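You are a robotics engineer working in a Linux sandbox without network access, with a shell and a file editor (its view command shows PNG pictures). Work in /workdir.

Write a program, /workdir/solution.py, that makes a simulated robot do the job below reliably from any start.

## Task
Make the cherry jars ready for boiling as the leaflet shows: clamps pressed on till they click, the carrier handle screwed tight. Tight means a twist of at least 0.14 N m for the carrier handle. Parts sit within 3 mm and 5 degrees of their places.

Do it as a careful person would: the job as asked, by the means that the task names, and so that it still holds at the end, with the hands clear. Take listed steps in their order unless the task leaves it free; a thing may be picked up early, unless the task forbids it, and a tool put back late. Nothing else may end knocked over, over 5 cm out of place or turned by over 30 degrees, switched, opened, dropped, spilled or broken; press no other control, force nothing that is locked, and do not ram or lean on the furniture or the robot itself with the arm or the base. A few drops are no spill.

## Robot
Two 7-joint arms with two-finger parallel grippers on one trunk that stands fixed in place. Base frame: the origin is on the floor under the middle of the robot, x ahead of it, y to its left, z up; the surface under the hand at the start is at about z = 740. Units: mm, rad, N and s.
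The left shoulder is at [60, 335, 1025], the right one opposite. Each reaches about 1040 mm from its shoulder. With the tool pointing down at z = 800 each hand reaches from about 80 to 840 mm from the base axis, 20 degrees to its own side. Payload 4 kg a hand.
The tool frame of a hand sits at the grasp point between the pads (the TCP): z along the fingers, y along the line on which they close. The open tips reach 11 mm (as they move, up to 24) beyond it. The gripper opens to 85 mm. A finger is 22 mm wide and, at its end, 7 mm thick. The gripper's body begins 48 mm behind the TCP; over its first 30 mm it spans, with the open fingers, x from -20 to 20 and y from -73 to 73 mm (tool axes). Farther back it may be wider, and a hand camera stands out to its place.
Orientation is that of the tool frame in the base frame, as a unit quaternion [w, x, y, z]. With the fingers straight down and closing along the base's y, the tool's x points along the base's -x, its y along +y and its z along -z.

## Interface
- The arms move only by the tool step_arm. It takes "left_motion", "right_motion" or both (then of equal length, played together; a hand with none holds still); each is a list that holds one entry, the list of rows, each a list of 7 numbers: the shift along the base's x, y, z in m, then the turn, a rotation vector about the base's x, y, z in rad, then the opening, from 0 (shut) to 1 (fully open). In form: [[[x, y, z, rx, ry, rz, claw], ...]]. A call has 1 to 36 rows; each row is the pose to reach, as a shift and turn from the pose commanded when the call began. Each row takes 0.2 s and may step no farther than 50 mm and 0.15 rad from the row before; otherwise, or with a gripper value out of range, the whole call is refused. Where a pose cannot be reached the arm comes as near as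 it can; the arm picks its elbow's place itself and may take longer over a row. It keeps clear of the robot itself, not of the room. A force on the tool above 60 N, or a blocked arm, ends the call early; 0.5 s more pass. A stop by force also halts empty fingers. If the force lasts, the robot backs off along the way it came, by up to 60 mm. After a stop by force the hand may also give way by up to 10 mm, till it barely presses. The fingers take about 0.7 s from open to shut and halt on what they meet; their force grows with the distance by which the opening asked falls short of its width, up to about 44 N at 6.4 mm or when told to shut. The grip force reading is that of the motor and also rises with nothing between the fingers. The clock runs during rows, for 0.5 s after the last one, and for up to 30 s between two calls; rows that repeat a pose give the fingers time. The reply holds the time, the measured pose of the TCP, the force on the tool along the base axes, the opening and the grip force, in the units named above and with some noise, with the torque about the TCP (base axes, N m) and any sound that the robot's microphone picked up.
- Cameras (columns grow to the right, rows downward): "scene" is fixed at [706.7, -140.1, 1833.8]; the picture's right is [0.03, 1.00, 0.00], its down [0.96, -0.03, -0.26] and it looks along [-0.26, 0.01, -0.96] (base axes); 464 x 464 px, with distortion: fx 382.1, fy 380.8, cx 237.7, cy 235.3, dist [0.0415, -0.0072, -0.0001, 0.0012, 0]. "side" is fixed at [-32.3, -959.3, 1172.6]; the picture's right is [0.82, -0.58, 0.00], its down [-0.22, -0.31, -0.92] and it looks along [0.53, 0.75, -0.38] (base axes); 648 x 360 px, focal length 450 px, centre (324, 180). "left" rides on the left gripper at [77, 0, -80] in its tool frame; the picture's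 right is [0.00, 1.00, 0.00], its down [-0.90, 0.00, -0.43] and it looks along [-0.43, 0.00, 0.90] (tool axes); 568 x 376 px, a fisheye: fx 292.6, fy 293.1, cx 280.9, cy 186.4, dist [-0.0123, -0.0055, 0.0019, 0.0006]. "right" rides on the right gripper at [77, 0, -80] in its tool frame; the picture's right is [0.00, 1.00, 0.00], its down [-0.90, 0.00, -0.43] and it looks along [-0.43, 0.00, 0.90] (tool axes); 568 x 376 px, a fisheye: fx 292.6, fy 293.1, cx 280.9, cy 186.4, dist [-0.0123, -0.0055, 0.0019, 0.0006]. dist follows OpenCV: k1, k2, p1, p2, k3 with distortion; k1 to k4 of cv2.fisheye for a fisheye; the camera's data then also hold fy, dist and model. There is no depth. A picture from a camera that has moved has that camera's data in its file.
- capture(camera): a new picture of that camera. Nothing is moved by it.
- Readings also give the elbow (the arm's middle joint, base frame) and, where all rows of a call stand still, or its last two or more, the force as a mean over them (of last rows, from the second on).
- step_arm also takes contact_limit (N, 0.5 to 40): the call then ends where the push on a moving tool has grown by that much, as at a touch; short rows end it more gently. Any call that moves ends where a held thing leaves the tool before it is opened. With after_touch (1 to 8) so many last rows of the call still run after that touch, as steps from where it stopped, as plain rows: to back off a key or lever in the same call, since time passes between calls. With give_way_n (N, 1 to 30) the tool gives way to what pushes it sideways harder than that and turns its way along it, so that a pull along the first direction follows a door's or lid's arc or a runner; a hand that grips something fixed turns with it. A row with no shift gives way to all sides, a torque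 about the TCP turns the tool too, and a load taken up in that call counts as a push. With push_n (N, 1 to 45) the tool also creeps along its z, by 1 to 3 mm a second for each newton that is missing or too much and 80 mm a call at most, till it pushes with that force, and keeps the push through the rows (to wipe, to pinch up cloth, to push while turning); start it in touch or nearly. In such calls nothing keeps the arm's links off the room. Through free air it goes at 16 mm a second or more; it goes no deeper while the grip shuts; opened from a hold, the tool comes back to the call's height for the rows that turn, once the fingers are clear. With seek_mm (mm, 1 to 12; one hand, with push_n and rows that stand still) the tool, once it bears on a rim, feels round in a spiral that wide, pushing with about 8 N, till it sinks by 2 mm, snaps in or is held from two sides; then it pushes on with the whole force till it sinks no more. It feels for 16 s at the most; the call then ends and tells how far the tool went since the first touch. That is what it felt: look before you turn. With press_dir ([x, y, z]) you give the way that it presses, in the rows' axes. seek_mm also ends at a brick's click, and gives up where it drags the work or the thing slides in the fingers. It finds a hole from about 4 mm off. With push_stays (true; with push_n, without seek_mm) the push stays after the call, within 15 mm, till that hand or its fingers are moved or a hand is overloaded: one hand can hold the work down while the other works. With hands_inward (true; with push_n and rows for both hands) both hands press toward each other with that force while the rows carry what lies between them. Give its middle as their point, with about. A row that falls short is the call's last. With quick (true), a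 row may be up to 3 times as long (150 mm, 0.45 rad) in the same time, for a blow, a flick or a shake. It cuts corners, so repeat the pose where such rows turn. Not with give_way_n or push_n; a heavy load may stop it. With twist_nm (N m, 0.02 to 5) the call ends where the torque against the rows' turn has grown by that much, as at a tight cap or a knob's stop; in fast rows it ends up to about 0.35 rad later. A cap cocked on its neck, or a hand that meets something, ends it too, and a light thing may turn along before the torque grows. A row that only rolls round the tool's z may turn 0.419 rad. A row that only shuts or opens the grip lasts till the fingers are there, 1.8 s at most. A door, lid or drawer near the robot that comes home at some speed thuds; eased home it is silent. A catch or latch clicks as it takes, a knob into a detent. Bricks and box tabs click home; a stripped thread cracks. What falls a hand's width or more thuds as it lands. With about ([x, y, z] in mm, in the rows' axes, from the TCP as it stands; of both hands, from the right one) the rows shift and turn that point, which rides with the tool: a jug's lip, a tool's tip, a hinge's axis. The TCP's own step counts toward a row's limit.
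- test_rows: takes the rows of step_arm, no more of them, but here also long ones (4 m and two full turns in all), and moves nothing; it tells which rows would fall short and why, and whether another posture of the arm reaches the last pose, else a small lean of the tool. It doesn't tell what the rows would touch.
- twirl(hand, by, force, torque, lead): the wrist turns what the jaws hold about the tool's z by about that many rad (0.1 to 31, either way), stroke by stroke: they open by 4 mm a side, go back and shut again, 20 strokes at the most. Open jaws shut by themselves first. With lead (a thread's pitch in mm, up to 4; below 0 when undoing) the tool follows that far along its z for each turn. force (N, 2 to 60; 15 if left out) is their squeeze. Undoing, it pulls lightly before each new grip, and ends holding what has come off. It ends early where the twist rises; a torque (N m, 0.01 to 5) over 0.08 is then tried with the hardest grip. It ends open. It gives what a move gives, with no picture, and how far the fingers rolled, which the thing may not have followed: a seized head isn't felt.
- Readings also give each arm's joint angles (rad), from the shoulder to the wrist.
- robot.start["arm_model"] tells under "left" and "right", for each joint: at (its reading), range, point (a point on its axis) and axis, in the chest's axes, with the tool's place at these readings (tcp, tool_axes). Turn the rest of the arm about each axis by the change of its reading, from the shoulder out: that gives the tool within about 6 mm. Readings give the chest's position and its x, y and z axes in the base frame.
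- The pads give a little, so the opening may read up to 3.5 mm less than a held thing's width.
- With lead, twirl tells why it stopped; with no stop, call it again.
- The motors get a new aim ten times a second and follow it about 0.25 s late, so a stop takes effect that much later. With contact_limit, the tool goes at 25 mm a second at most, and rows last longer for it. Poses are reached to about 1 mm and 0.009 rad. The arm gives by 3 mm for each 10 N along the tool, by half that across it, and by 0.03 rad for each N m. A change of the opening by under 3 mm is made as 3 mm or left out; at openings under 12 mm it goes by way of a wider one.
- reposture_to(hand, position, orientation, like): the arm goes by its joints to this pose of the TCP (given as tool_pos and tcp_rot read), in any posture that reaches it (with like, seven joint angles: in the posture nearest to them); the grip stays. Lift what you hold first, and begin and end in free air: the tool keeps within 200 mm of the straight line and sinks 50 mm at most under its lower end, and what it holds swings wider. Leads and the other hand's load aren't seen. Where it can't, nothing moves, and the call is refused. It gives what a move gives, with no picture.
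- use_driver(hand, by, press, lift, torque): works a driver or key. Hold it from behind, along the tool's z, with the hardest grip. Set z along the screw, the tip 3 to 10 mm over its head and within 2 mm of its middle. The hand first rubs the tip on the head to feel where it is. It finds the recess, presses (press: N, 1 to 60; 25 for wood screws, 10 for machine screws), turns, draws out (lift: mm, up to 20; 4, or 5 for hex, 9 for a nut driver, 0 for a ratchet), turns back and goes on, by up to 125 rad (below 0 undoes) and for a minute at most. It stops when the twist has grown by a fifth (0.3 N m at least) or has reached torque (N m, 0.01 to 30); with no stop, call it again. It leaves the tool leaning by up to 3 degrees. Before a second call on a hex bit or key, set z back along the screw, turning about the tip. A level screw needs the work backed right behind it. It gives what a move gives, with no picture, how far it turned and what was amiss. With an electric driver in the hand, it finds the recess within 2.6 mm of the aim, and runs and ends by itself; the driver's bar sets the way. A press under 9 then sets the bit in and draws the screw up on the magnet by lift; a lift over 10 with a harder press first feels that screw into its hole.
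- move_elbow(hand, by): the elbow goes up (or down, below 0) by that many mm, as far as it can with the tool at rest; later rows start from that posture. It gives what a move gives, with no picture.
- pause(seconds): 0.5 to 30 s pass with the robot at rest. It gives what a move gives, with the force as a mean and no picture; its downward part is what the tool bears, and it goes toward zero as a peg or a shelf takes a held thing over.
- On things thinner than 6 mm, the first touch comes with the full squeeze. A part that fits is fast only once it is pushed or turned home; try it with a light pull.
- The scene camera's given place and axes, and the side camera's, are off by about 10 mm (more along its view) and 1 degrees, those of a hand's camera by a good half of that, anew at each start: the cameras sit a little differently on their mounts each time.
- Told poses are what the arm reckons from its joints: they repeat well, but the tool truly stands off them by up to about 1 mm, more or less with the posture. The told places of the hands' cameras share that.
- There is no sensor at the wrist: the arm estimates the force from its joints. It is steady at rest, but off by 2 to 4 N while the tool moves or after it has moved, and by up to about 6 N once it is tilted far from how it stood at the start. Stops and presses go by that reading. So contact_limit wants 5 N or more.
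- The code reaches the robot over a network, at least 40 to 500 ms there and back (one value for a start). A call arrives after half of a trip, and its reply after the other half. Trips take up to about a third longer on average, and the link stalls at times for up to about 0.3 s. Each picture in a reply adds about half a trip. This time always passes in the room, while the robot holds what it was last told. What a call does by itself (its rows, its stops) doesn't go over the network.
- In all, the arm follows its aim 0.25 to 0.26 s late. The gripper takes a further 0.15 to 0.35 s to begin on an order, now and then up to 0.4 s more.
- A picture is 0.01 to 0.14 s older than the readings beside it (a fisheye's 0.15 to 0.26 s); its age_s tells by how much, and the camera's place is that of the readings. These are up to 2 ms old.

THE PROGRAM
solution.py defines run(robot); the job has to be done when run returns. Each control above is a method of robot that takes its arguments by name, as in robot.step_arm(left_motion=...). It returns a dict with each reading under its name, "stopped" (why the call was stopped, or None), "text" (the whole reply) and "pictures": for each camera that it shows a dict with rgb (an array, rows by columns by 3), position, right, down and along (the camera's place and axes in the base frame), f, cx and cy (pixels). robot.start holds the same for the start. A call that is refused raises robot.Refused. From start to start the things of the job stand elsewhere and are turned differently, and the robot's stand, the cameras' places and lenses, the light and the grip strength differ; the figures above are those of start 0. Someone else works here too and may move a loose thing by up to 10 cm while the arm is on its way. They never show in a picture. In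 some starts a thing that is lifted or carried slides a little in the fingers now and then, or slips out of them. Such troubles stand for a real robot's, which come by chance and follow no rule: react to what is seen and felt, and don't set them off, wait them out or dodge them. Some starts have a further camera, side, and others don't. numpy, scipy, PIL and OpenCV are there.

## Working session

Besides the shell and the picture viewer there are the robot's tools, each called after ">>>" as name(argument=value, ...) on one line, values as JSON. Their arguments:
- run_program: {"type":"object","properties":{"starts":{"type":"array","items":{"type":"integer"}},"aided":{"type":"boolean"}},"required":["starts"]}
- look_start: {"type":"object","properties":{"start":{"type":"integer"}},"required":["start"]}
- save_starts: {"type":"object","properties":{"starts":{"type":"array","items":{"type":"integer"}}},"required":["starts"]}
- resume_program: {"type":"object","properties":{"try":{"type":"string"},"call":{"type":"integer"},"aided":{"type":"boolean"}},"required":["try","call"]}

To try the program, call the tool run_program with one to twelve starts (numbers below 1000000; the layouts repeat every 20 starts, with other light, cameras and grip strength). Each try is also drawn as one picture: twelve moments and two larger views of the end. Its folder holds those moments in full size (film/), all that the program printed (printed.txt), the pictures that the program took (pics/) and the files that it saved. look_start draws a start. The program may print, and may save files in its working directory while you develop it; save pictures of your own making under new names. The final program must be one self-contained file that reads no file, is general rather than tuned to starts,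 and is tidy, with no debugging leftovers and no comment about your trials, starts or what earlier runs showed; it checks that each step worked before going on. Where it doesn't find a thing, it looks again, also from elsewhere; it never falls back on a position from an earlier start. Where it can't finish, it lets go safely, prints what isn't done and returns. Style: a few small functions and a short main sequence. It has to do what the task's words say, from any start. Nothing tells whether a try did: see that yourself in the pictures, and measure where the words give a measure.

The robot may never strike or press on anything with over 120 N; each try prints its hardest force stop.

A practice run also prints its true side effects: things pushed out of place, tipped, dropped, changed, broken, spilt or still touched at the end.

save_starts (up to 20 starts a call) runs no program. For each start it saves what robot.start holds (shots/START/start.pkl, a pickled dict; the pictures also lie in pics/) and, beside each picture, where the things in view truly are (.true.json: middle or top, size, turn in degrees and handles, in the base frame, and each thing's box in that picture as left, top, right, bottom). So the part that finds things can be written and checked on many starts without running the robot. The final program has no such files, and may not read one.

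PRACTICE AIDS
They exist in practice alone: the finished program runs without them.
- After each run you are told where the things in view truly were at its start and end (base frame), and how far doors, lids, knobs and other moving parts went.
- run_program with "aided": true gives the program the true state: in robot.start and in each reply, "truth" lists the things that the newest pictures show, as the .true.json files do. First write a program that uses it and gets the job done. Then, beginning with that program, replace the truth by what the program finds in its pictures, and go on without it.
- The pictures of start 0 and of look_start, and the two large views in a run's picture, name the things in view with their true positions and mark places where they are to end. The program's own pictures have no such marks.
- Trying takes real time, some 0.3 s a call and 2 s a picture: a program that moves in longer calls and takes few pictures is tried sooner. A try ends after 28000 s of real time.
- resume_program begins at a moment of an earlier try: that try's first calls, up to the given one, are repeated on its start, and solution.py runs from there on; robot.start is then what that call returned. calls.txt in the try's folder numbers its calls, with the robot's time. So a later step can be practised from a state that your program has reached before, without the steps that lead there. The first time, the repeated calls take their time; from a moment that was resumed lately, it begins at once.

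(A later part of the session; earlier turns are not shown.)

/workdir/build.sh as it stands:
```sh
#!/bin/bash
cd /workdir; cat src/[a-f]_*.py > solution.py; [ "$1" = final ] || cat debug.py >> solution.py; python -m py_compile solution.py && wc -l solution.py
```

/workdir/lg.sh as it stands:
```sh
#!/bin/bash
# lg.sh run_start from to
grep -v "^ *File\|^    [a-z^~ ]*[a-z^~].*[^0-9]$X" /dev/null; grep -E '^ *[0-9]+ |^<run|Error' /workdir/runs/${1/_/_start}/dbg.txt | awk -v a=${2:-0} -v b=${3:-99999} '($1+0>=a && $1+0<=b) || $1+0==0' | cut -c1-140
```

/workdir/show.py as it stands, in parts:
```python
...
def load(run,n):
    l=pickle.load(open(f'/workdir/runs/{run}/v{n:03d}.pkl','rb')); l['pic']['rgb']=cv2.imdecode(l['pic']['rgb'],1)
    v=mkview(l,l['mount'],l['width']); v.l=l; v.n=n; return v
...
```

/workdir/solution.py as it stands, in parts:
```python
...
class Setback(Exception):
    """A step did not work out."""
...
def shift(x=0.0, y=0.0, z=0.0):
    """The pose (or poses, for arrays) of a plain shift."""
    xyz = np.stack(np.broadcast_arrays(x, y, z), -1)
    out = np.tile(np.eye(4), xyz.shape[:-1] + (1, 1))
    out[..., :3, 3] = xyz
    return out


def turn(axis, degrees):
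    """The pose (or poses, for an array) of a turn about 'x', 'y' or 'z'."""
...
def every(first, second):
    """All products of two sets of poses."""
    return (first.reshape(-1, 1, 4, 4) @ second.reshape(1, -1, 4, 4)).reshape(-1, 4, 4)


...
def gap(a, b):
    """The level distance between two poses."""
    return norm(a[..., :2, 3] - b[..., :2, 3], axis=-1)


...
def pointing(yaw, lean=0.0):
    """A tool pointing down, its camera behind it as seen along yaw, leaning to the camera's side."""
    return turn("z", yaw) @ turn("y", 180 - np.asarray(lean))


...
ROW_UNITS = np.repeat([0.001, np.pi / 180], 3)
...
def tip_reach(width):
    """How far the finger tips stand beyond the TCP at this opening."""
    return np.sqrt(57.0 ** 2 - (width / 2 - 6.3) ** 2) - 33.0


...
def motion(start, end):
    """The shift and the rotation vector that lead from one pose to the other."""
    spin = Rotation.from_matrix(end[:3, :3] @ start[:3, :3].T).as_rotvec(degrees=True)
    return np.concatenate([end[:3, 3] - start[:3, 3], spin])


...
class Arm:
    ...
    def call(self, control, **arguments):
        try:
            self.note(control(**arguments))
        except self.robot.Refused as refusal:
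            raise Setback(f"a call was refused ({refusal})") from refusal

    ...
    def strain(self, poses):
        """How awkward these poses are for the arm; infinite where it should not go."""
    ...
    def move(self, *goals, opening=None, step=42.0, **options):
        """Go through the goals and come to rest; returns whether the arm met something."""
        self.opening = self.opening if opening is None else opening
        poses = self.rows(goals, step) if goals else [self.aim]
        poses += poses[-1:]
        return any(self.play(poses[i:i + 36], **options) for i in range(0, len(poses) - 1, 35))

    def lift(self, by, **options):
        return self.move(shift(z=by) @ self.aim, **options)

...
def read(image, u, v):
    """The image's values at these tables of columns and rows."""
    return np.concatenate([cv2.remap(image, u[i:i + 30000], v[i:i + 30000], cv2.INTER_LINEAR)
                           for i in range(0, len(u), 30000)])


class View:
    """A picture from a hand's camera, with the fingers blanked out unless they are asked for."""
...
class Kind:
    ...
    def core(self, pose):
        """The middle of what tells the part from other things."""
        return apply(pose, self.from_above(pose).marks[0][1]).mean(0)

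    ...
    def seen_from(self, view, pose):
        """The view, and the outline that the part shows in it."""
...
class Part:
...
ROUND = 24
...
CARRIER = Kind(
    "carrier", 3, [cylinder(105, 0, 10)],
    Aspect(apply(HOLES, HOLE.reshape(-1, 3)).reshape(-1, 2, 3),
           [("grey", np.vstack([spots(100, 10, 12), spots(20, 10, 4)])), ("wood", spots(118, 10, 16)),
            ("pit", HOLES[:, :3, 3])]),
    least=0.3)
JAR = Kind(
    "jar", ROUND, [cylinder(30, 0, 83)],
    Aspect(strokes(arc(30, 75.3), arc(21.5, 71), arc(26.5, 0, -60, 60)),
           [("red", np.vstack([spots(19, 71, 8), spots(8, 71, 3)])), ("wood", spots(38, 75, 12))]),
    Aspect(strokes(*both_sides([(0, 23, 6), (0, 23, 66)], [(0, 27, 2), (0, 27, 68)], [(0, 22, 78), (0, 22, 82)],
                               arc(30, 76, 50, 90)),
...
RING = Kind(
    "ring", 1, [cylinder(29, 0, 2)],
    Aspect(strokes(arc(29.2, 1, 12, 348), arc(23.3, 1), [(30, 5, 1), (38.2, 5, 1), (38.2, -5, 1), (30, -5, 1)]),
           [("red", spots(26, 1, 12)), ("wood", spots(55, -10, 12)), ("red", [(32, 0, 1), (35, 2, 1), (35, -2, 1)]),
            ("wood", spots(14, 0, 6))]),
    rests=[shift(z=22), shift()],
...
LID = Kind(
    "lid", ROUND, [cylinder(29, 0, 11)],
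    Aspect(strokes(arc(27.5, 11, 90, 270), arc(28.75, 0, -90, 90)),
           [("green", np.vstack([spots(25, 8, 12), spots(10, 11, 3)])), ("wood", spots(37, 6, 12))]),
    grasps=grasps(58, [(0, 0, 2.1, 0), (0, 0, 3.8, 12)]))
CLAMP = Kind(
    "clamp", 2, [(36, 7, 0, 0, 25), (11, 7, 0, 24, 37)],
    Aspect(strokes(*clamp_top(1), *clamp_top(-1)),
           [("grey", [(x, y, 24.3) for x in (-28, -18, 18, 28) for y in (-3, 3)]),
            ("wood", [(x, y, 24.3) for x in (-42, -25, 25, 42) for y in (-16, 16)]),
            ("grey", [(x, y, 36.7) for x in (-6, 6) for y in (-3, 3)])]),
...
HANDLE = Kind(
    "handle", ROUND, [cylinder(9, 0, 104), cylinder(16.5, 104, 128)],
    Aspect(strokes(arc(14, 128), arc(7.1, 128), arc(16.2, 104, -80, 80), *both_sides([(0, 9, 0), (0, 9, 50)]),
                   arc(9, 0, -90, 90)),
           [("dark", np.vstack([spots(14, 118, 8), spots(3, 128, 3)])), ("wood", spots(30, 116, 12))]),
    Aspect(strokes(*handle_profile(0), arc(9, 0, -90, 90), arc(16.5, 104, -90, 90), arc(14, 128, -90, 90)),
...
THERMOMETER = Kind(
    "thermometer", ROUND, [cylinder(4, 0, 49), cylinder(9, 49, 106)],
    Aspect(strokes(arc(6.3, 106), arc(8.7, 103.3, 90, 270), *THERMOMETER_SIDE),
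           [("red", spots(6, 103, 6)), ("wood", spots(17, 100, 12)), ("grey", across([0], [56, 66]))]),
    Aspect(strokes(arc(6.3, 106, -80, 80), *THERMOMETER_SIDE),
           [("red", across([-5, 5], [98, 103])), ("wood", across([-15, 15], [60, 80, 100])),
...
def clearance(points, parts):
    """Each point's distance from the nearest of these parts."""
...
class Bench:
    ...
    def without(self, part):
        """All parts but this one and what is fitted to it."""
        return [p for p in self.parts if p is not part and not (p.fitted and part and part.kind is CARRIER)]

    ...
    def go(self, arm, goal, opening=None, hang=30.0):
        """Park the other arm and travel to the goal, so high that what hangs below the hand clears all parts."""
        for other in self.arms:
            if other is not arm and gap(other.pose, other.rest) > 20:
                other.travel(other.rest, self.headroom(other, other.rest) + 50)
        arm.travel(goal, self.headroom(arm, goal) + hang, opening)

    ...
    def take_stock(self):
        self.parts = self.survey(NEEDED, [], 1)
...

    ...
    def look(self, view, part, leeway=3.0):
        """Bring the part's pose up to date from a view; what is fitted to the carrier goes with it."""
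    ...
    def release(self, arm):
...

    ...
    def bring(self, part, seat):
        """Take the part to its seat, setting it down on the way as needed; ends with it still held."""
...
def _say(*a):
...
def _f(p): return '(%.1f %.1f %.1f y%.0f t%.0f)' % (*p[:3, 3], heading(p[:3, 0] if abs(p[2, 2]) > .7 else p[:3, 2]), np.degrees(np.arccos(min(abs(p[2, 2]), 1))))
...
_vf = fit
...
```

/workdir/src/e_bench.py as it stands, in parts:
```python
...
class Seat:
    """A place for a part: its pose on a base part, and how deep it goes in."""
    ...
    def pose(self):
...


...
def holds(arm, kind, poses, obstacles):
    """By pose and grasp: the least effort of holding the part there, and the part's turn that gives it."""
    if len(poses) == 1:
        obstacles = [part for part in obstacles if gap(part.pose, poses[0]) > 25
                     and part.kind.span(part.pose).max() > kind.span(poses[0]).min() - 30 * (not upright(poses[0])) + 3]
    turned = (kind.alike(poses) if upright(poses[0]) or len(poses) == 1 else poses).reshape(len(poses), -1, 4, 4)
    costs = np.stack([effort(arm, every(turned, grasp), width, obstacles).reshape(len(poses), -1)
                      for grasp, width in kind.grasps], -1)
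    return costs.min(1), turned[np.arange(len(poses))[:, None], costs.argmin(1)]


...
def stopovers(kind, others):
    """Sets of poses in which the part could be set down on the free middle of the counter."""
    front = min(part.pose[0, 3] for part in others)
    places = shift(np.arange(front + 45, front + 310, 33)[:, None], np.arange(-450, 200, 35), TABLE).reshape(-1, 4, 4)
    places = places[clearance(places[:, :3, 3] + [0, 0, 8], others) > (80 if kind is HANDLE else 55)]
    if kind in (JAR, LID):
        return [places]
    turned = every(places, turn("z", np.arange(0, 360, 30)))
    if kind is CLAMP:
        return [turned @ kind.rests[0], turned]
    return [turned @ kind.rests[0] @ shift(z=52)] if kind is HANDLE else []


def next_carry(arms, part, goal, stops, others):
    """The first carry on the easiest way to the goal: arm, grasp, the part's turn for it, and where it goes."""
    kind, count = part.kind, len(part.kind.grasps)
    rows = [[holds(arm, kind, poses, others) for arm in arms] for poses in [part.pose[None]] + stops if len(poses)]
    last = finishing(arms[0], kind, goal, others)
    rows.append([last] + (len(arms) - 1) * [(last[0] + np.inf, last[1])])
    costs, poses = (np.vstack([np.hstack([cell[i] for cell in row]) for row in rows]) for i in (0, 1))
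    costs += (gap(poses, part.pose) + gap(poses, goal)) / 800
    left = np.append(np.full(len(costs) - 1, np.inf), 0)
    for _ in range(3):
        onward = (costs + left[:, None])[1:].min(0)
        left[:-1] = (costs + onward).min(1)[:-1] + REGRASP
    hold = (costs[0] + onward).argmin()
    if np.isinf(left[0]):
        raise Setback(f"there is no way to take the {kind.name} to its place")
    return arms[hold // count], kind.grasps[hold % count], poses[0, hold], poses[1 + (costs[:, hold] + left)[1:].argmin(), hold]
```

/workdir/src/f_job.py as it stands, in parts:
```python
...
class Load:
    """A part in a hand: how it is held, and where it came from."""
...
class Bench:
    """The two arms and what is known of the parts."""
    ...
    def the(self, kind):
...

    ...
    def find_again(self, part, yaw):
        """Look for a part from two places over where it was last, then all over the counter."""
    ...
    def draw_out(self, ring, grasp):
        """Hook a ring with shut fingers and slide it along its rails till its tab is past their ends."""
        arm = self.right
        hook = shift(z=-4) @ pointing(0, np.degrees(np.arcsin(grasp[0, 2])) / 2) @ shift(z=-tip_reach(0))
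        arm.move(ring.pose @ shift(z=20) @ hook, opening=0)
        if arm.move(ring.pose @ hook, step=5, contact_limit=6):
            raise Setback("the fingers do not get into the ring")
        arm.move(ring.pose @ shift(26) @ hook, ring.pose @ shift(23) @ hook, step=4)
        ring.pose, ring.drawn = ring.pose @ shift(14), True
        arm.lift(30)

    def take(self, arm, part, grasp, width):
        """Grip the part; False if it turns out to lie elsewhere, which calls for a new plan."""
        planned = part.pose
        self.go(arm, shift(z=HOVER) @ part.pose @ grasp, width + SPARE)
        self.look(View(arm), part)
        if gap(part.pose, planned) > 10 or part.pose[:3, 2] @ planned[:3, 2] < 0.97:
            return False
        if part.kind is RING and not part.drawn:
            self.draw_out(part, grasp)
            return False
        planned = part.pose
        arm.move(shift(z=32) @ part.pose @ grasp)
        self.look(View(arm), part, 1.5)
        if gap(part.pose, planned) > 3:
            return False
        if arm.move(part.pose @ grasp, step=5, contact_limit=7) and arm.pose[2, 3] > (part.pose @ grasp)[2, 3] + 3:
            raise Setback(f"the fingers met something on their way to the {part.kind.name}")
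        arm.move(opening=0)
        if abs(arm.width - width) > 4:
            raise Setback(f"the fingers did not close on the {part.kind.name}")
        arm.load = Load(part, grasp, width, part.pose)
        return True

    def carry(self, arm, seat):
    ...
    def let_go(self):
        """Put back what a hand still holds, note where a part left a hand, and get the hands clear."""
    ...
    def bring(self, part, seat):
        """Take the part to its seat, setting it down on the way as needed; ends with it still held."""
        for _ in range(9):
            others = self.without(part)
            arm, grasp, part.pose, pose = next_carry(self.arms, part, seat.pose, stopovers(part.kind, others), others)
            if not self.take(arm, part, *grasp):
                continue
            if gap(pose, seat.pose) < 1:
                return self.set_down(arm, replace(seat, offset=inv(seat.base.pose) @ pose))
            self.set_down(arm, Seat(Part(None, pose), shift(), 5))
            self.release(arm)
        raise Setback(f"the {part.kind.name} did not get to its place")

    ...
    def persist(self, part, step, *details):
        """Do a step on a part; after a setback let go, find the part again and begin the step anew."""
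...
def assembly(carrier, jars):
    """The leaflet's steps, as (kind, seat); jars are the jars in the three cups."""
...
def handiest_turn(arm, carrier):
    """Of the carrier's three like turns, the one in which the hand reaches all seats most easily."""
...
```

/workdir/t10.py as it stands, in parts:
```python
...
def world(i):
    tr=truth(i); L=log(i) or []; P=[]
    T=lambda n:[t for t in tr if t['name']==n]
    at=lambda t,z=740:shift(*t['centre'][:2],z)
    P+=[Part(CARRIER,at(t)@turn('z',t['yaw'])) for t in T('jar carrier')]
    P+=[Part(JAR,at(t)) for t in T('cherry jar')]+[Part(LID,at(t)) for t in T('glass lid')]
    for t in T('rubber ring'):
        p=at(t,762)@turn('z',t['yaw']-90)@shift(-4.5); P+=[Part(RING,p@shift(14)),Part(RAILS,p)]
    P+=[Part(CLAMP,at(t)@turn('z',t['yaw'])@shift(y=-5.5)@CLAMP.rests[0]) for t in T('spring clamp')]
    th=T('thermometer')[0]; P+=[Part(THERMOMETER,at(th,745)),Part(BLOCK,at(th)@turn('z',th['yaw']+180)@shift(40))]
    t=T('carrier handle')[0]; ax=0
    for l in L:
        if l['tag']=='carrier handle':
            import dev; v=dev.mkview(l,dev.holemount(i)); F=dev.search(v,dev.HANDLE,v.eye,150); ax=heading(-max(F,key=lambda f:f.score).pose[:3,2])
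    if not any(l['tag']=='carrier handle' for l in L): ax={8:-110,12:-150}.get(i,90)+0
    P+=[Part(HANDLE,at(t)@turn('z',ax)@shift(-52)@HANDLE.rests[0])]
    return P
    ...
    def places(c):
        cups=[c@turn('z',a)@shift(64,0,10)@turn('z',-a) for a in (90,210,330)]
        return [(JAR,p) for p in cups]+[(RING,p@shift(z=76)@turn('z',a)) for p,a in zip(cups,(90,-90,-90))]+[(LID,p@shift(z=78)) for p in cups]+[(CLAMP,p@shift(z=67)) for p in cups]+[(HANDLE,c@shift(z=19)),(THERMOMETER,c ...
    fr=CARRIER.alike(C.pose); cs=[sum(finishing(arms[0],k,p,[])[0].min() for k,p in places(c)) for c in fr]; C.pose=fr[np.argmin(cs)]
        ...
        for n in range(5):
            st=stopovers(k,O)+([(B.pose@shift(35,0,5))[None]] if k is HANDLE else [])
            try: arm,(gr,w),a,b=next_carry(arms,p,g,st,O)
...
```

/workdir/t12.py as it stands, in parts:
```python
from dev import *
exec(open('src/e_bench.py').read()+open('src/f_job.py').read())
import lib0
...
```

```bash
cd /workdir && python - <<'E'
p='src/e_bench.py'; s=open(p).read()
a=s.index('        obstacles = [part for part in obstacles if gap'); b=s.index('    turned = (kind.alike')
s=s[:a]+'''        below = kind.core(poses[0]) - np.outer(np.arange(0, 100, 5), [0, 0, 1])
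        obstacles = [part for part in obstacles if clearance(below, [part]).min() > 0]
'''+s[b:]
open(p,'w').write(s)
E
cat > x_ring.py <<'E'

def do_job(b):
    b.take_stock(); arm = b.right
    rings = [p for p in b.parts if p.kind is RING]
    V = {'tabshut': (shift(41), 10, 0, 6), 'tab8': (shift(41), 10, 7.5, 6), 'wallshut': (turn('z', 90) @ shift(y=26), 6, 0, 6), 'wall3': (turn('z', 90) @ shift(y=26), 6, 3.5, 6),
         'outside': (shift(), 58, 46, 6), 'tabhard': (shift(41), 10, 0, 14), 'sidewall': (shift(y=26), 6, 0, 6), 'sidewall2': (shift(y=-26), 6, 0, 12)}
    names = list(V); k = int(abs(b.robot.start['left_tool_pos'][0] * 10)) % len(names); names = names[k:] + names[:k]
    ring = rings[0]; others = b.without(ring)
    places = stopovers(LID, others)[0]
    places = places[np.argsort(-np.minimum(clearance(places[:, :3, 3] + [0, 0, 8], others), 80) + gap(places, shift(480, -300)) / 20)]
    yaws = turn('z', np.arange(0, 360, 15)); cand = every(places[:1], yaws)
    cost = sum(arm.strain(cand @ g @ pointing(0) @ shift(z=-24)) for g in (shift(), turn('z', 90)))
    spot = cand[cost.argmin()]; _say('spot', _f(spot), cost.min())
    b.bring(ring, Seat(Part(None, shift(z=10) @ spot), shift(), 5)); b.release(arm); ring.pose = spot
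    for name in names:
        at, w, to, f = V[name]; _say('VARIANT', name)
        try:
            tool = at @ pointing(0) @ shift(z=-tip_reach(w + 10))
            b.go(arm, shift(z=40) @ ring.pose @ tool, w + 10); b.look(View(arm), ring); arm.move(shift(z=25) @ ring.pose @ tool); b.look(View(arm), ring, 1.5)
            arm.move(shift(z=4) @ ring.pose @ tool)
            arm.move(shift(z=-8) @ ring.pose @ tool, step=1.5, contact_limit=f); _say('tips at', (arm.pose[2, 3] - tip_reach(arm.width)).round(2), arm.reply['right_force'])
            if f > 10: arm.lift(-2)
            arm.move(opening=to); _say('closed', arm.width, arm.reply['right_force'], arm.reply['right_gripper_force'])
            arm.lift(25, step=8)
            for i in range(3):
                v = View(arm); g = v.tool @ inv(tool); p, m = _vf([RING.seen_from(v, g)], g, [2, 2, 2, 6, 10, 4], v.tool)
                _say(' v%d' % v.n, 'w%.1f' % arm.width, 'm%.2f' % m, _f(inv(g) @ p))
                if i < 2: arm.move(shift(15, 15) @ arm.aim, arm.aim, shift(-15, 15) @ arm.aim, arm.aim, step=6); arm.call(b.robot.pause, seconds=3)
            arm.lift(-22, step=8)
        except Setback as e: pass
        b.release(arm)
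        try: b.look(View(arm), ring)
        except Setback: pass
E
./build.sh && cat x_ring.py >> solution.py
```

```text
1218 solution.py
```

>>> run_program(starts=[0,2])

```text
start 0: the program ran to its end; ended at 385 s after 208 calls; force stops 0; side effects: none; picture: runs/019_start0/film.png
truly, at the start (base frame, mm): jar carrier middle [454.0, -205.0, 754.0], turned 21.0 degrees; cherry jar middle [532.0, 22.0, 781.0], turned 64.0 degrees; rubber ring middle [310.0, -451.0, 763.0], turned -75.0 degrees; glass lid middle [590.0, 245.0, 745.0], turned -19.0 degrees; cherry jar middle [654.0, -105.0, 781.0], turned 173.0 degrees; rubber ring middle [333.0, -538.0, 763.0], turned -75.0 degrees; glass lid middle [631.0, 8.0, 745.0], turned -151.0 degrees; cherry jar middle [664.0, 116.0, 781.0], turned -96.0 degrees; rubber ring middle [356.0, -625.0, 763.0], turned -75.0 degrees; glass lid middle [395.0, 57.0, 745.0], turned -76.0 degrees; thermometer middle [569.0, -533.0, 798.0], turned -116.0 degrees; spring clamp middle [252.0, -136.0, 747.0], turned -115.0 degrees; spring clamp middle [319.0, 108.0, 747.0], turned -79.0 degrees; spring clamp middle [430.0, 187.0, 747.0], turned -78.0 degrees; carrier handle middle [706.0, -334.0, 754.0], turned 28.0 degrees; leaflet middle [840.0, -9.0, 873.0], turned -99.0 degrees
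truly, at the end (base frame, mm): jar carrier middle [454.0, -205.0, 754.0], turned 21.0 degrees; cherry jar middle [532.0, 22.0, 781.0], turned 64.0 degrees; rubber ring middle [511.0, -380.0, 741.0], turned 161.0 degrees; glass lid middle [590.0, 245.0, 745.0], turned -19.0 degrees; cherry jar middle [654.0, -105.0, 781.0], turned 173.0 degrees; rubber ring middle [333.0, -538.0, 763.0], turned -75.0 degrees; glass lid middle [631.0, 8.0, 745.0], turned -151.0 degrees; cherry jar middle [664.0, 116.0, 781.0], turned -96.0 degrees; rubber ring middle [356.0, -625.0, 763.0], turned -75.0 degrees; glass lid middle [395.0, 57.0, 745.0], turned -76.0 degrees; thermometer middle [569.0, -533.0, 798.0], turned -116.0 degrees; spring clamp middle [252.0, -136.0, 747.0], turned -115.0 degrees; spring clamp middle [319.0, 108.0, 747.0], turned -79.0 degrees; spring clamp middle [430.0, 187.0, 747.0], turned -78.0 degrees; carrier handle middle [706.0, -334.0, 754.0], turned 28.0 degrees; holder block middle [586.0, -497.0, 757.0], turned -116.0 degrees
The jars are ready for boiling.

start 2: the program ran to its end; ended at 335 s after 229 calls; force stops 0; side effects: none; picture: runs/019_start2/film.png
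truly, at the start (base frame, mm): jar carrier middle [468.0, -148.0, 754.0], turned -91.0 degrees; cherry jar middle [636.0, -187.0, 781.0], turned -111.0 degrees; rubber ring middle [366.0, -351.0, 763.0], turned -97.0 degrees; glass lid middle [305.0, -125.0, 745.0], turned -54.0 degrees; cherry jar middle [413.0, 25.0, 781.0], turned 104.0 degrees; rubber ring middle [354.0, -441.0, 763.0], turned -97.0 degrees; glass lid middle [568.0, 176.0, 745.0], turned 5.0 degrees; cherry jar middle [521.0, 60.0, 781.0], turned 84.0 degrees; rubber ring middle [343.0, -530.0, 763.0], turned -97.0 degrees; glass lid middle [305.0, 166.0, 745.0], turned 166.0 degrees; thermometer middle [578.0, -531.0, 798.0], turned -98.0 degrees; spring clamp middle [654.0, -32.0, 747.0], turned 169.0 degrees; spring clamp middle [407.0, 171.0, 747.0], turned 18.0 degrees; spring clamp middle [406.0, 348.0, 747.0], turned -52.0 degrees; carrier handle middle [534.0, -538.0, 754.0], turned -86.0 degrees; ring board middle [360.0, -441.0, 751.0], turned -97.0 degrees
truly, at the end (base frame, mm): jar carrier middle [468.0, -148.0, 754.0], turned -91.0 degrees; cherry jar middle [636.0, -187.0, 781.0], turned -111.0 degrees; rubber ring middle [366.0, -351.0, 763.0], turned -97.0 degrees; glass lid middle [305.0, -125.0, 745.0], turned -54.0 degrees; cherry jar middle [413.0, 25.0, 781.0], turned 104.0 degrees; rubber ring middle [514.0, -344.0, 741.0], turned 153.0 degrees; glass lid middle [568.0, 176.0, 745.0], turned 5.0 degrees; cherry jar middle [521.0, 60.0, 781.0], turned 84.0 degrees; rubber ring middle [343.0, -530.0, 763.0], turned -97.0 degrees; glass lid middle [305.0, 166.0, 745.0], turned 166.0 degrees; thermometer middle [578.0, -531.0, 798.0], turned -98.0 degrees; spring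 clamp middle [654.0, -32.0, 747.0], turned 169.0 degrees; spring clamp middle [407.0, 171.0, 747.0], turned 18.0 degrees; spring clamp middle [406.0, 348.0, 747.0], turned -52.0 degrees; carrier handle middle [534.0, -538.0, 754.0], turned -86.0 degrees; holder block middle [583.0, -492.0, 757.0], turned -98.0 degrees
The jars are ready for boiling.
```

```bash
cd /workdir; for s in 0 2; do ./lg.sh 019_$s | grep -v "look\|^ *[0-9]* *[a-z]* (" | cut -c1-120; done
```

```text
   0 survey   
  17   v1 align_camera - (441.5 194.4 1035.1 y-90 t10) m0.86 d [-3.6 -1.3 -6.4] [-0. -0.  0.]
  42   v5 align_camera - (403.3 -561.3 1033.3 y90 t10) m0.76 d [-0.4  3.7 -3.4] [ 0.  0. -0.]
  68 take right ring(318.0 -445.0 762.0 y-166 t0)  
  78 draw_out ring(314.6 -450.0 762.0 y-166 t0) 
  86   -> False (296.8 -454.7 811.4 y14 t12) w0.0
  86 take right ring(301.0 -453.3 762.0 y-166 t0)  
  96   -> True (266.4 -463.3 776.4 y15 t24) w10.1
  96 set_down right seat(515.3 -380.0 750.0 y60 t0)
 105   v14 carry ring (515.3 -380.3 814.8 y60 t1) m0.60 d [ 0.2 -0.1 -0.6] [-0.2 -0.2  0.3]
 109    ! right (533.6 -347.7 767.0 y-120 t24) w9.5 [2. 1. 1.] row 6 (right hand): touch
 109   -> None (533.6 -347.7 767.0 y-120 t24) w9.5
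 113 VARIANT tabhard
 123    ! right (535.8 -343.2 764.0 y-121 t0) w20.4 [0. 2. 4.] row 8 (right hand): touch
 123 tips at 740.13 [0.5, 2.0, 3.7]
 126 closed 10.1 [-1.0, 1.9, 6.9] 43.9
 128  v17 w10.1 m0.70 (-0.5 0.5 -0.1 y-0 t1)
 137  v18 w10.1 m0.70 (-0.5 0.6 -0.6 y-1 t1)
 146  v19 w10.1 m0.70 (-0.5 0.6 -0.5 y-0 t1)
 152 VARIANT sidewall
 164    ! right (491.6 -366.8 764.4 y-122 t0) w16.5 [-2. -0.  5.] row 6 (right hand): touch
 164 tips at 740.43 [-1.6, -0.2, 5.1]
 166 closed 8.1 [-1.5, 0.1, 3.9] 43.4
 168  v23 w8.1 m0.44 (-0.3 1.2 0.9 y-1 t3)
 177  v24 w8.1 m0.44 (-0.3 1.2 0.9 y-2 t3)
 186  v25 w8.1 m0.44 (-0.3 1.2 1.0 y-2 t3)
 192 VARIANT sidewall2
 203    ! right (532.7 -395.0 764.5 y-123 t0) w16.5 [0. 2. 5.] row 8 (right hand): touch
 203 tips at 740.53 [0.0, 1.8, 5.0]
 206 closed 7.6 [-0.9, 1.5, 7.4] 43.4
 208  v29 w7.6 m0.43 (-0.3 -1.0 1.7 y0 t4)
 217  v30 w7.6 m0.43 (-0.2 -1.0 1.6 y-0 t4)
 226  v31 w7.6 m0.42 (-0.2 -1.0 1.6 y0 t4)
 232 VARIANT tabshut
 243    ! right (528.5 -344.4 764.1 y-114 t0) w19.6 [-0.  1.  4.] row 5 (right hand): touch
 243 tips at 740.21 [-0.1, 1.1, 4.1]
 244 closed 10.1 [0.3, 1.5, 3.6] 43.6
 246  v35 w10.1 m0.70 (-0.0 0.2 -0.6 y1 t2)
 255  v36 w10.1 m0.69 (0.0 0.4 -0.6 y1 t2)
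 264  v37 w10.1 m0.70 (0.1 0.5 -0.7 y1 t2)
 271 VARIANT tab8
 281    ! right (527.5 -343.8 764.3 y-114 t0) w19.6 [-0.  0.  3.] row 6 (right hand): touch
 281 tips at 740.41 [-0.2, 0.3, 3.2]
 282 closed 10.1 [-0.5, 0.0, 2.5] 26.6
 284  v41 w10.1 m0.69 (-0.5 1.3 0.6 y-1 t1)
 293  v42 w10.1 m0.69 (-0.5 1.1 0.8 y-1 t0)
 302  v43 w10.1 m0.70 (-0.6 0.9 0.7 y-0 t0)
 308 VARIANT wallshut
 320    ! right (499.8 -404.9 764.4 y-26 t0) w16.0 [1. 1. 3.] row 6 (right hand): touch
 320 tips at 740.43 [0.7, 1.3, 3.0]
 322 closed 8.1 [0.8, 1.6, 2.6] 44.1
 324  v47 w8.1 m0.49 (-1.7 -0.7 0.4 y0 t1)
 333  v48 w8.1 m0.50 (-1.8 -0.9 0.4 y0 t1)
 342  v49 w8.1 m0.50 (-1.8 -0.8 0.3 y0 t1)
 348 VARIANT wall3
 359    ! right (499.7 -407.6 764.5 y-26 t0) w15.7 [1. 1. 3.] row 6 (right hand): touch
 359 tips at 740.52 [0.9, 1.4, 3.4]
 361 closed 0.0 [0.3, 2.6, 6.7] 34.0
 363    ! right (499.4 -407.7 780.2 y-26 t0) w3.9 [0. 2. 0.] row 3 (right hand): the held thing left the tool
 363 SETBACK the right hand was stopped in row 3 (right hand): the held thing left the tool; the commanded pose is now t
 366 VARIANT outside
 379    ! right (509.0 -384.6 756.9 y-110 t0) w68.0 [-0. -1.  3.] row 6 (right hand): touch
 379 tips at 740.08 [-0.3, -1.1, 2.8]
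 381    ! right (509.6 -384.3 763.9 y-110 t0) w45.9 [-0.  1.  4.] row 2 (right hand): the held thing left the tool
 381 SETBACK the right hand was stopped in row 2 (right hand): the held thing left the tool; the commanded pose is now t
 384 cpu 19.043781647
   0 survey   
  14   v1 align_camera - (439.3 189.0 1036.5 y-90 t10) m0.80 d [ 1.9  1.1 -6.3] [-0.  0. -0.]
  34   v5 align_camera - (395.7 -558.5 1037.3 y90 t10) m0.79 d [ 2.5 -4.5 -6.7] [-0. -0.  0.]
  57 take right ring(357.2 -441.8 762.0 y173 t0)  
  65 draw_out ring(359.3 -440.6 762.0 y174 t0) 
  72   -> False (338.9 -438.3 811.3 y-6 t6) w0.0
  72 take right ring(345.4 -439.1 762.0 y174 t0)  
  80   -> True (306.3 -433.8 777.2 y-7 t12) w10.1
  80 set_down right seat(514.4 -345.0 750.0 y60 t0)
  88   v14 carry ring (514.5 -345.8 860.8 y60 t0) m0.58 d [ 0.4 -0.2 -2.5] [ 0.4  0.4 -0.2]
  92    ! right (534.5 -310.6 766.2 y-120 t12) w9.5 [-1.  1.  0.] row 6 (right hand): touch
  95    ! right (534.7 -309.4 766.2 y-120 t12) w9.5 [0. 2. 1.] row 5 (right hand): touch
  99    ! right (533.0 -309.9 766.2 y-120 t12) w9.5 [-0. -1.  2.] row 6 (right hand): touch
 103    ! right (533.3 -311.4 766.3 y-120 t12) w9.5 [-3.  1.  1.] row 6 (right hand): touch
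 107    ! right (534.4 -311.6 766.4 y-120 t12) w9.5 [-1.  1.  1.] row 6 (right hand): touch
 111    ! right (535.6 -309.9 766.3 y-120 t12) w9.5 [2. 0. 1.] row 5 (right hand): touch
 114    ! right (535.3 -308.7 766.3 y-120 t12) w9.5 [-1.  1.  2.] row 5 (right hand): touch
 118    ! right (534.2 -308.0 766.5 y-120 t12) w9.5 [-1.  0.  1.] row 5 (right hand): touch
 122    ! right (532.3 -309.7 766.3 y-120 t12) w9.5 [-2. -0.  0.] row 5 (right hand): touch
 126    ! right (531.9 -311.5 766.3 y-120 t12) w9.5 [-1.  1.  0.] row 6 (right hand): touch
 130    ! right (533.7 -313.1 766.3 y-120 t12) w9.5 [-1.  0.  1.] row 6 (right hand): touch
 133    ! right (535.8 -312.4 766.1 y-120 t12) w9.5 [ 0.  1. -0.] row 5 (right hand): touch
 133   -> None (535.8 -312.4 766.1 y-120 t12) w9.5
 136 VARIANT tab8
 143    ! right (537.5 -309.7 764.5 y-119 t0) w20.4 [1. 2. 2.] row 5 (right hand): touch
 143 tips at 740.63 [1.2, 1.7, 2.4]
 145 closed 10.1 [1.6, 2.4, 1.6] 23.2
 147    ! right (537.2 -310.1 788.9 y-119 t0) w3.1 [1. 0. 1.] row 5 (right hand): the held thing left the tool
 147 SETBACK the right hand was stopped in row 5 (right hand): the held thing left the tool; the commanded pose is now t
 149 VARIANT wallshut
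 160    ! right (504.4 -367.7 764.6 y-28 t0) w16.0 [-0.  2.  2.] row 5 (right hand): touch
 160 tips at 740.63 [-0.3, 2.1, 2.0]
 162 closed 7.6 [0.0, 3.1, 1.1] 39.1
 164  v20 w7.6 m0.43 (-1.4 0.8 2.4 y-2 t4)
 172  v21 w7.6 m0.43 (-1.4 0.8 2.4 y-2 t4)
 180  v22 w7.6 m0.43 (-1.4 0.7 2.5 y-2 t3)
 184 VARIANT wall3
 192    ! right (502.5 -368.5 764.8 y-28 t0) w15.7 [2. 0. 3.] row 6 (right hand): touch
 192 tips at 740.82 [1.8, 0.2, 2.7]
 193 closed 7.6 [1.7, 0.4, 2.3] 32.0
 195  v26 w7.6 m0.45 (-1.7 0.4 1.3 y-1 t2)
 203  v27 w7.6 m0.45 (-1.5 0.5 1.4 y-1 t2)
 211  v28 w7.6 m0.45 (-1.5 0.5 1.5 y-1 t2)
 216 VARIANT outside
 226    ! right (514.7 -346.1 757.0 y-117 t0) w68.0 [-1.  0. -1.] row 7 (right hand): touch
 226 tips at 740.18 [-0.7, 0.3, -1.0]
 227 closed 45.1 [0.0, 0.8, 9.7] 4.3
 228    ! right (514.0 -346.2 775.8 y-117 t0) w47.3 [-0.  0.  0.] row 4 (right hand): the held thing left the tool
 228 SETBACK the right hand was stopped in row 4 (right hand): the held thing left the tool; the commanded pose is now t
 231 VARIANT tabhard
 239    ! right (532.8 -311.1 764.2 y-118 t0) w19.9 [-0.  3.  2.] row 10 (right hand): touch
 239 tips at 740.32 [-0.3, 2.8, 1.7]
 242 closed 10.1 [-0.8, 1.8, 6.1] 38.5
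 244  v35 w10.1 m0.67 (-0.2 0.1 1.2 y-0 t1)
 252  v36 w10.1 m0.68 (-0.2 0.1 1.3 y-0 t1)
 260  v37 w10.1 m0.68 (-0.2 0.1 1.4 y0 t1)
 265 VARIANT sidewall
 272    ! right (489.9 -336.8 764.4 y-115 t0) w16.0 [ 1. -0.  0.] row 7 (right hand): touch
 272 tips at 740.43 [0.8, -0.4, 0.4]
 274 closed 8.1 [-0.6, 0.4, 1.0] 38.9
 276  v41 w8.1 m0.42 (-0.0 1.2 1.4 y-1 t3)
 284  v42 w8.1 m0.43 (0.1 1.3 1.4 y-1 t3)
 291  v43 w7.6 m0.42 (-0.0 1.3 1.5 y-1 t3)
 296 SETBACK the ring is not where it was
 296 VARIANT sidewall2
 301 SETBACK the ring is not where it was
 304 VARIANT tabshut
 312    ! right (531.2 -311.0 764.5 y-117 t0) w19.6 [0. 1. 2.] row 6 (right hand): touch
 312 tips at 740.61 [0.1, 1.1, 1.8]
 313 closed 10.1 [-0.5, 0.9, 1.6] 38.5
 315  v50 w10.1 m0.69 (-0.7 -0.3 1.7 y0 t1)
 323  v51 w10.1 m0.68 (-0.7 -0.3 1.7 y0 t1)
 331  v52 w10.1 m0.67 (-0.7 -0.2 1.9 y-0 t1)
 335 cpu 19.196581918
```

```bash
cd /workdir && python - <<'E'
p='src/f_job.py'; s=open(p).read()
a=s.index('        if arm.move(ring.pose @ hook, step=5'); b=s.index('    def take(')
s=s[:a]+'''        if not arm.move(ring.pose @ hook, step=5, contact_limit=6):
            arm.move(ring.pose @ shift(26) @ hook, ring.pose @ shift(23) @ hook, step=4)
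            ring.pose = ring.pose @ shift(14)
        ring.drawn = True
        arm.lift(30)

    def grip(self, arm, part, grasp, width):
        """Lower the fingers round the part, as far as what it lies on lets them, and shut them."""
        tool = part.pose @ grasp
        touched = arm.move(tool @ shift(z=-15), tool, step=5, contact_limit=7)
        short = max((inv(arm.pose) @ tool)[2, 3], 0) if touched else 0
        if short > (14 if part.kind is RING else 3):
            raise Setback(f"the fingers met something on their way to the {part.kind.name}")
        arm.move(opening=0)
        if abs(arm.width - width) > 4:
            raise Setback(f"the fingers did not close on the {part.kind.name}")
        arm.load = Load(part, grasp @ shift(z=-short), width, part.pose)

'''+s[b:]
a=s.index('        if arm.move(part.pose @ grasp, step=5, contact_limit=7)'); b=s.index('        return True\n')
s=s[:a]+'        self.grip(arm, part, grasp, width)\n'+s[b:]
s=s.replace('Seat(Part(None, pose), shift(), 5))','Seat(Part(None, pose), shift(), 28 if part.kind is RING else 5))')
open(p,'w').write(s)
p='src/e_bench.py'; s=open(p).read()
a=s.index('    if kind in (JAR, LID):'); b=s.index('def next_carry')
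s=s[:a]+'''    turned = every(places, turn("z", np.arange(0, 360, 30)))
    standing, lying = turned if kind.turns < ROUND else places, turned @ kind.rests[0]
    return {CLAMP: [lying, standing], HANDLE: [lying @ shift(z=52)], THERMOMETER: []}.get(kind, [standing])


'''+s[b:]
open(p,'w').write(s)
E
cat > x_drop.py <<'E'

_rng = np.random.default_rng(int(_tm.time() * 1000) % 100000)
_plan = {k: int(_rng.integers(n)) for k, n in ((JAR, 3), (RING, 3), (LID, 3), (CLAMP, 6), (HANDLE, 1), (THERMOMETER, 1))}
_X = dict(rows=None)
_grip = Bench.grip
def _g(self, arm, part, *a):
    _grip(self, arm, part, *a); _plan[part.kind] -= 1
    _X['rows'] = int(_rng.integers(2, 13)) if _plan[part.kind] == -1 else None
Bench.grip = _g
_play = Arm.play
def _p(self, poses, **o):
    if self.load and _X['rows'] is not None and not o:
        k = _X['rows']
        if k >= len(poses): _X['rows'] -= len(poses)
        else:
            _X['rows'] = None; poses = (list(poses) + 3 * [poses[-1]])[:k + 3]
            rows = [[*motion(self.aim, pose) * ROW_UNITS, 0 if i < k else min(self.width + 14, 85) / 85] for i, pose in enumerate(poses)]
            self.call(self.robot.step_arm, **{self.side + "_motion": [np.array(rows).tolist()]})
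            _say('DROP', self.load.part.kind.name, _f(poses[k] @ inv(self.load.grasp))); self.stopped = 'left the tool'
            raise Setback('forced drop')
    return _play(self, poses, **o)
Arm.play = _p
_survey = Bench.survey
def _s(self, wanted, known, rests):
    if rests > 1: raise Setback('no survey in this test')
    return _survey(self, wanted, known, rests)
Bench.survey = _s
def _persist(self, part, step, *details):
    for attempt in range(4):
        try:
            if attempt:
                self.let_go(); self.find_again(part, 90 + 70 * attempt)
            return step(*details)
        except Setback as setback: pass
    _say('GAVE UP', part.kind.name); print('gave up', part.kind.name); part.fitted = True; part.lost = True
    with suppress(Setback): self.let_go()
Bench.persist = _persist
def do_job(bench):
    bench.take_stock()
    carrier, jars = bench.the(CARRIER), []
    bench.persist(carrier, bench.calibrate)
    carrier.pose = handiest_turn(bench.right, carrier)
    for kind, seat in assembly(carrier, jars):
        if hasattr(seat.base, 'lost') or kind is THERMOMETER and hasattr(bench.the(HANDLE), 'lost'): continue
        part = min((p for p in bench.parts if p.kind is kind and not p.fitted), key=lambda p: gap(p.pose, seat.pose))
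        bench.persist(part, bench.install, part, seat)
        if kind is JAR: jars.append(part)
        if hasattr(part, 'lost') and kind in (RING, LID): seat.base.lost = True
E
sed -i 's/dev.search(v,dev.HANDLE,v.eye,150)/dev.search([v],dev.HANDLE,dev.HANDLE.rests[0],v.eye,150)/; s/+(\[(B.pose@shift(35,0,5))\[None\]\] if k is HANDLE else \[\])//; s/shift(z=67)/shift(z=68)/' t10.py
OMP_NUM_THREADS=1 timeout 500 python t10.py 'range(0,20,2)' > o1 2>&1 & OMP_NUM_THREADS=1 timeout 500 python t10.py 'range(1,20,2)' > o2 2>&1; wait; cat o1 o2; ./build.sh && cat x_drop.py >> solution.py
```

```text
0 [0.  2.4 1.2]  Jr Jr Jr15 Rr24 Rr12 Rr Lr Lr Lr12 Cll45r Cl20l45r Clr45r Hr43 Tr 7.9s
2 [1.3 0.  1.9]  Jr Jr Jr Rr12 Rr12 Rr12 Lr12 Lr12 Ll12r Cl45r Cr45r Cl20r45r Hrr41 Tr 7.7s
4 [3.5 0.  1.1]  Jr Jr Jr Rr12 Rr12 Rr12 Lr Lr12 Ll12r Cl45r Cl45r Cl45r Hr41 Tr 5.2s
6 [inf  0.  1.]  Jr Jr Jr15 Rr12 Rr Rr Lr Lr Lr12 Cr45r Cl20l45r Cll45r Hrr41 Tr 6.3s
8 [inf 6.9 5.9]  Jr15 Jr15 Jr Rr24 Rr Rr Lr12 Lr Llr Cr45r15 Crl45r Clr45r Hr41 Tr15 7.3s
10 [inf  0.  1.]  Jr15 Jr15 Jr15 Rr Rr Rr Lr Lr Llr Cl45r Cl45r Cl45r Hr22r41 Tr 8.3s
12 [inf 1.4 1.4]  Jr Jr15 Jlr Rr12 Rr Rr Lr12 Lr Lr12 Cl45r Cr45r Cl45r Hrr41 Tr 9.8s
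14 [2.6 0.  1.3]  Jr Jr Jr Rr12 Rr Rr Ll12r Llr Llr Crl45r Cll45r Cl45r Hrr41 Tr 8.5s
16 [inf 0.  0.5]  Jr Jr Jr30 Rr Rr Rr Lr Lr Ll12r Crl45r Cl45r Cr45r Hr15r43 Tr 8.7s
18 [0.  1.  3.2]  Jr Jr15 Jr30 Rr Rr Rr Lr Lr Lr12 Cr45r Cl45r Cl45r Hr41 Tr 7.0s
1 [2.3 0.  1.2]  Jr Jr45 Jr15 Rr12 Rr12 Rr12 Lr Lr Lr12 Cl45r Cl20l45r Cl20l45r Hr48 Tr 7.5s
3 [inf 0.  0.5]  Jr Jr Jr Rr12 Rr12 Rr Lr Lr12 Ll12r Cll45r Cr45r Crl45r Hrr41 Tr 8.8s
5 [3.5 0.  1.1]  Jr Jr Jr30 Rr12 Rr12 Rr12 Lr12 Lr12 Lr Clr45r Cl45r Clr45r Hrr41 Tr 7.1s
7 [inf 0.3 0.1]  Jr Jr Jr15 Rr Rr Rr Lr Lr Lr12 Cll45r Cll45r Clr45r Hr48 Tr 8.9s
9 [0.  inf 0.6]  Jr15 Jr30 Jlr Rr Rr Rr Lr Lr12 Ll12r Cll45r Cll45r Cll45r Hr48 Tr 7.1s
11 [0.3 inf 1.6]  Jr Jr Jr15 Rr12 Rr Rr Lr Lr Ll12r Cll45r Cl20l45r Clr45r Hr43 Tr 8.9s
13 [inf 0.  0.4]  Jr Jr Jr15 Rr24 Rr24 Rr24 Lr Lr Lr12 Cll45r Cll45r Cl45r Hr48 Tr 9.7s
15 [inf 0.  0.6]  Jr Jr Jr15 Rr12 Rr12 Rr Lr12 Lr Lr12 Cl45r Cll45r Cl45r Hr41 Tr 7.8s
17 [3.  0.  1.5]  Jr Jr Jr15 Rr12 Rr Rr Lr12 Lr12 Ll12r Crl45r Cl45r Cll45r Hr41 Tr 12.0s
19 [1.3 0.  1.8]  Jr Jr Jr15 Rr Rr12 Rr Lr12 Lr Lr12 Cll45r Cl45r Cr45r Hr48 Tr 5.0s
1222 solution.py
```

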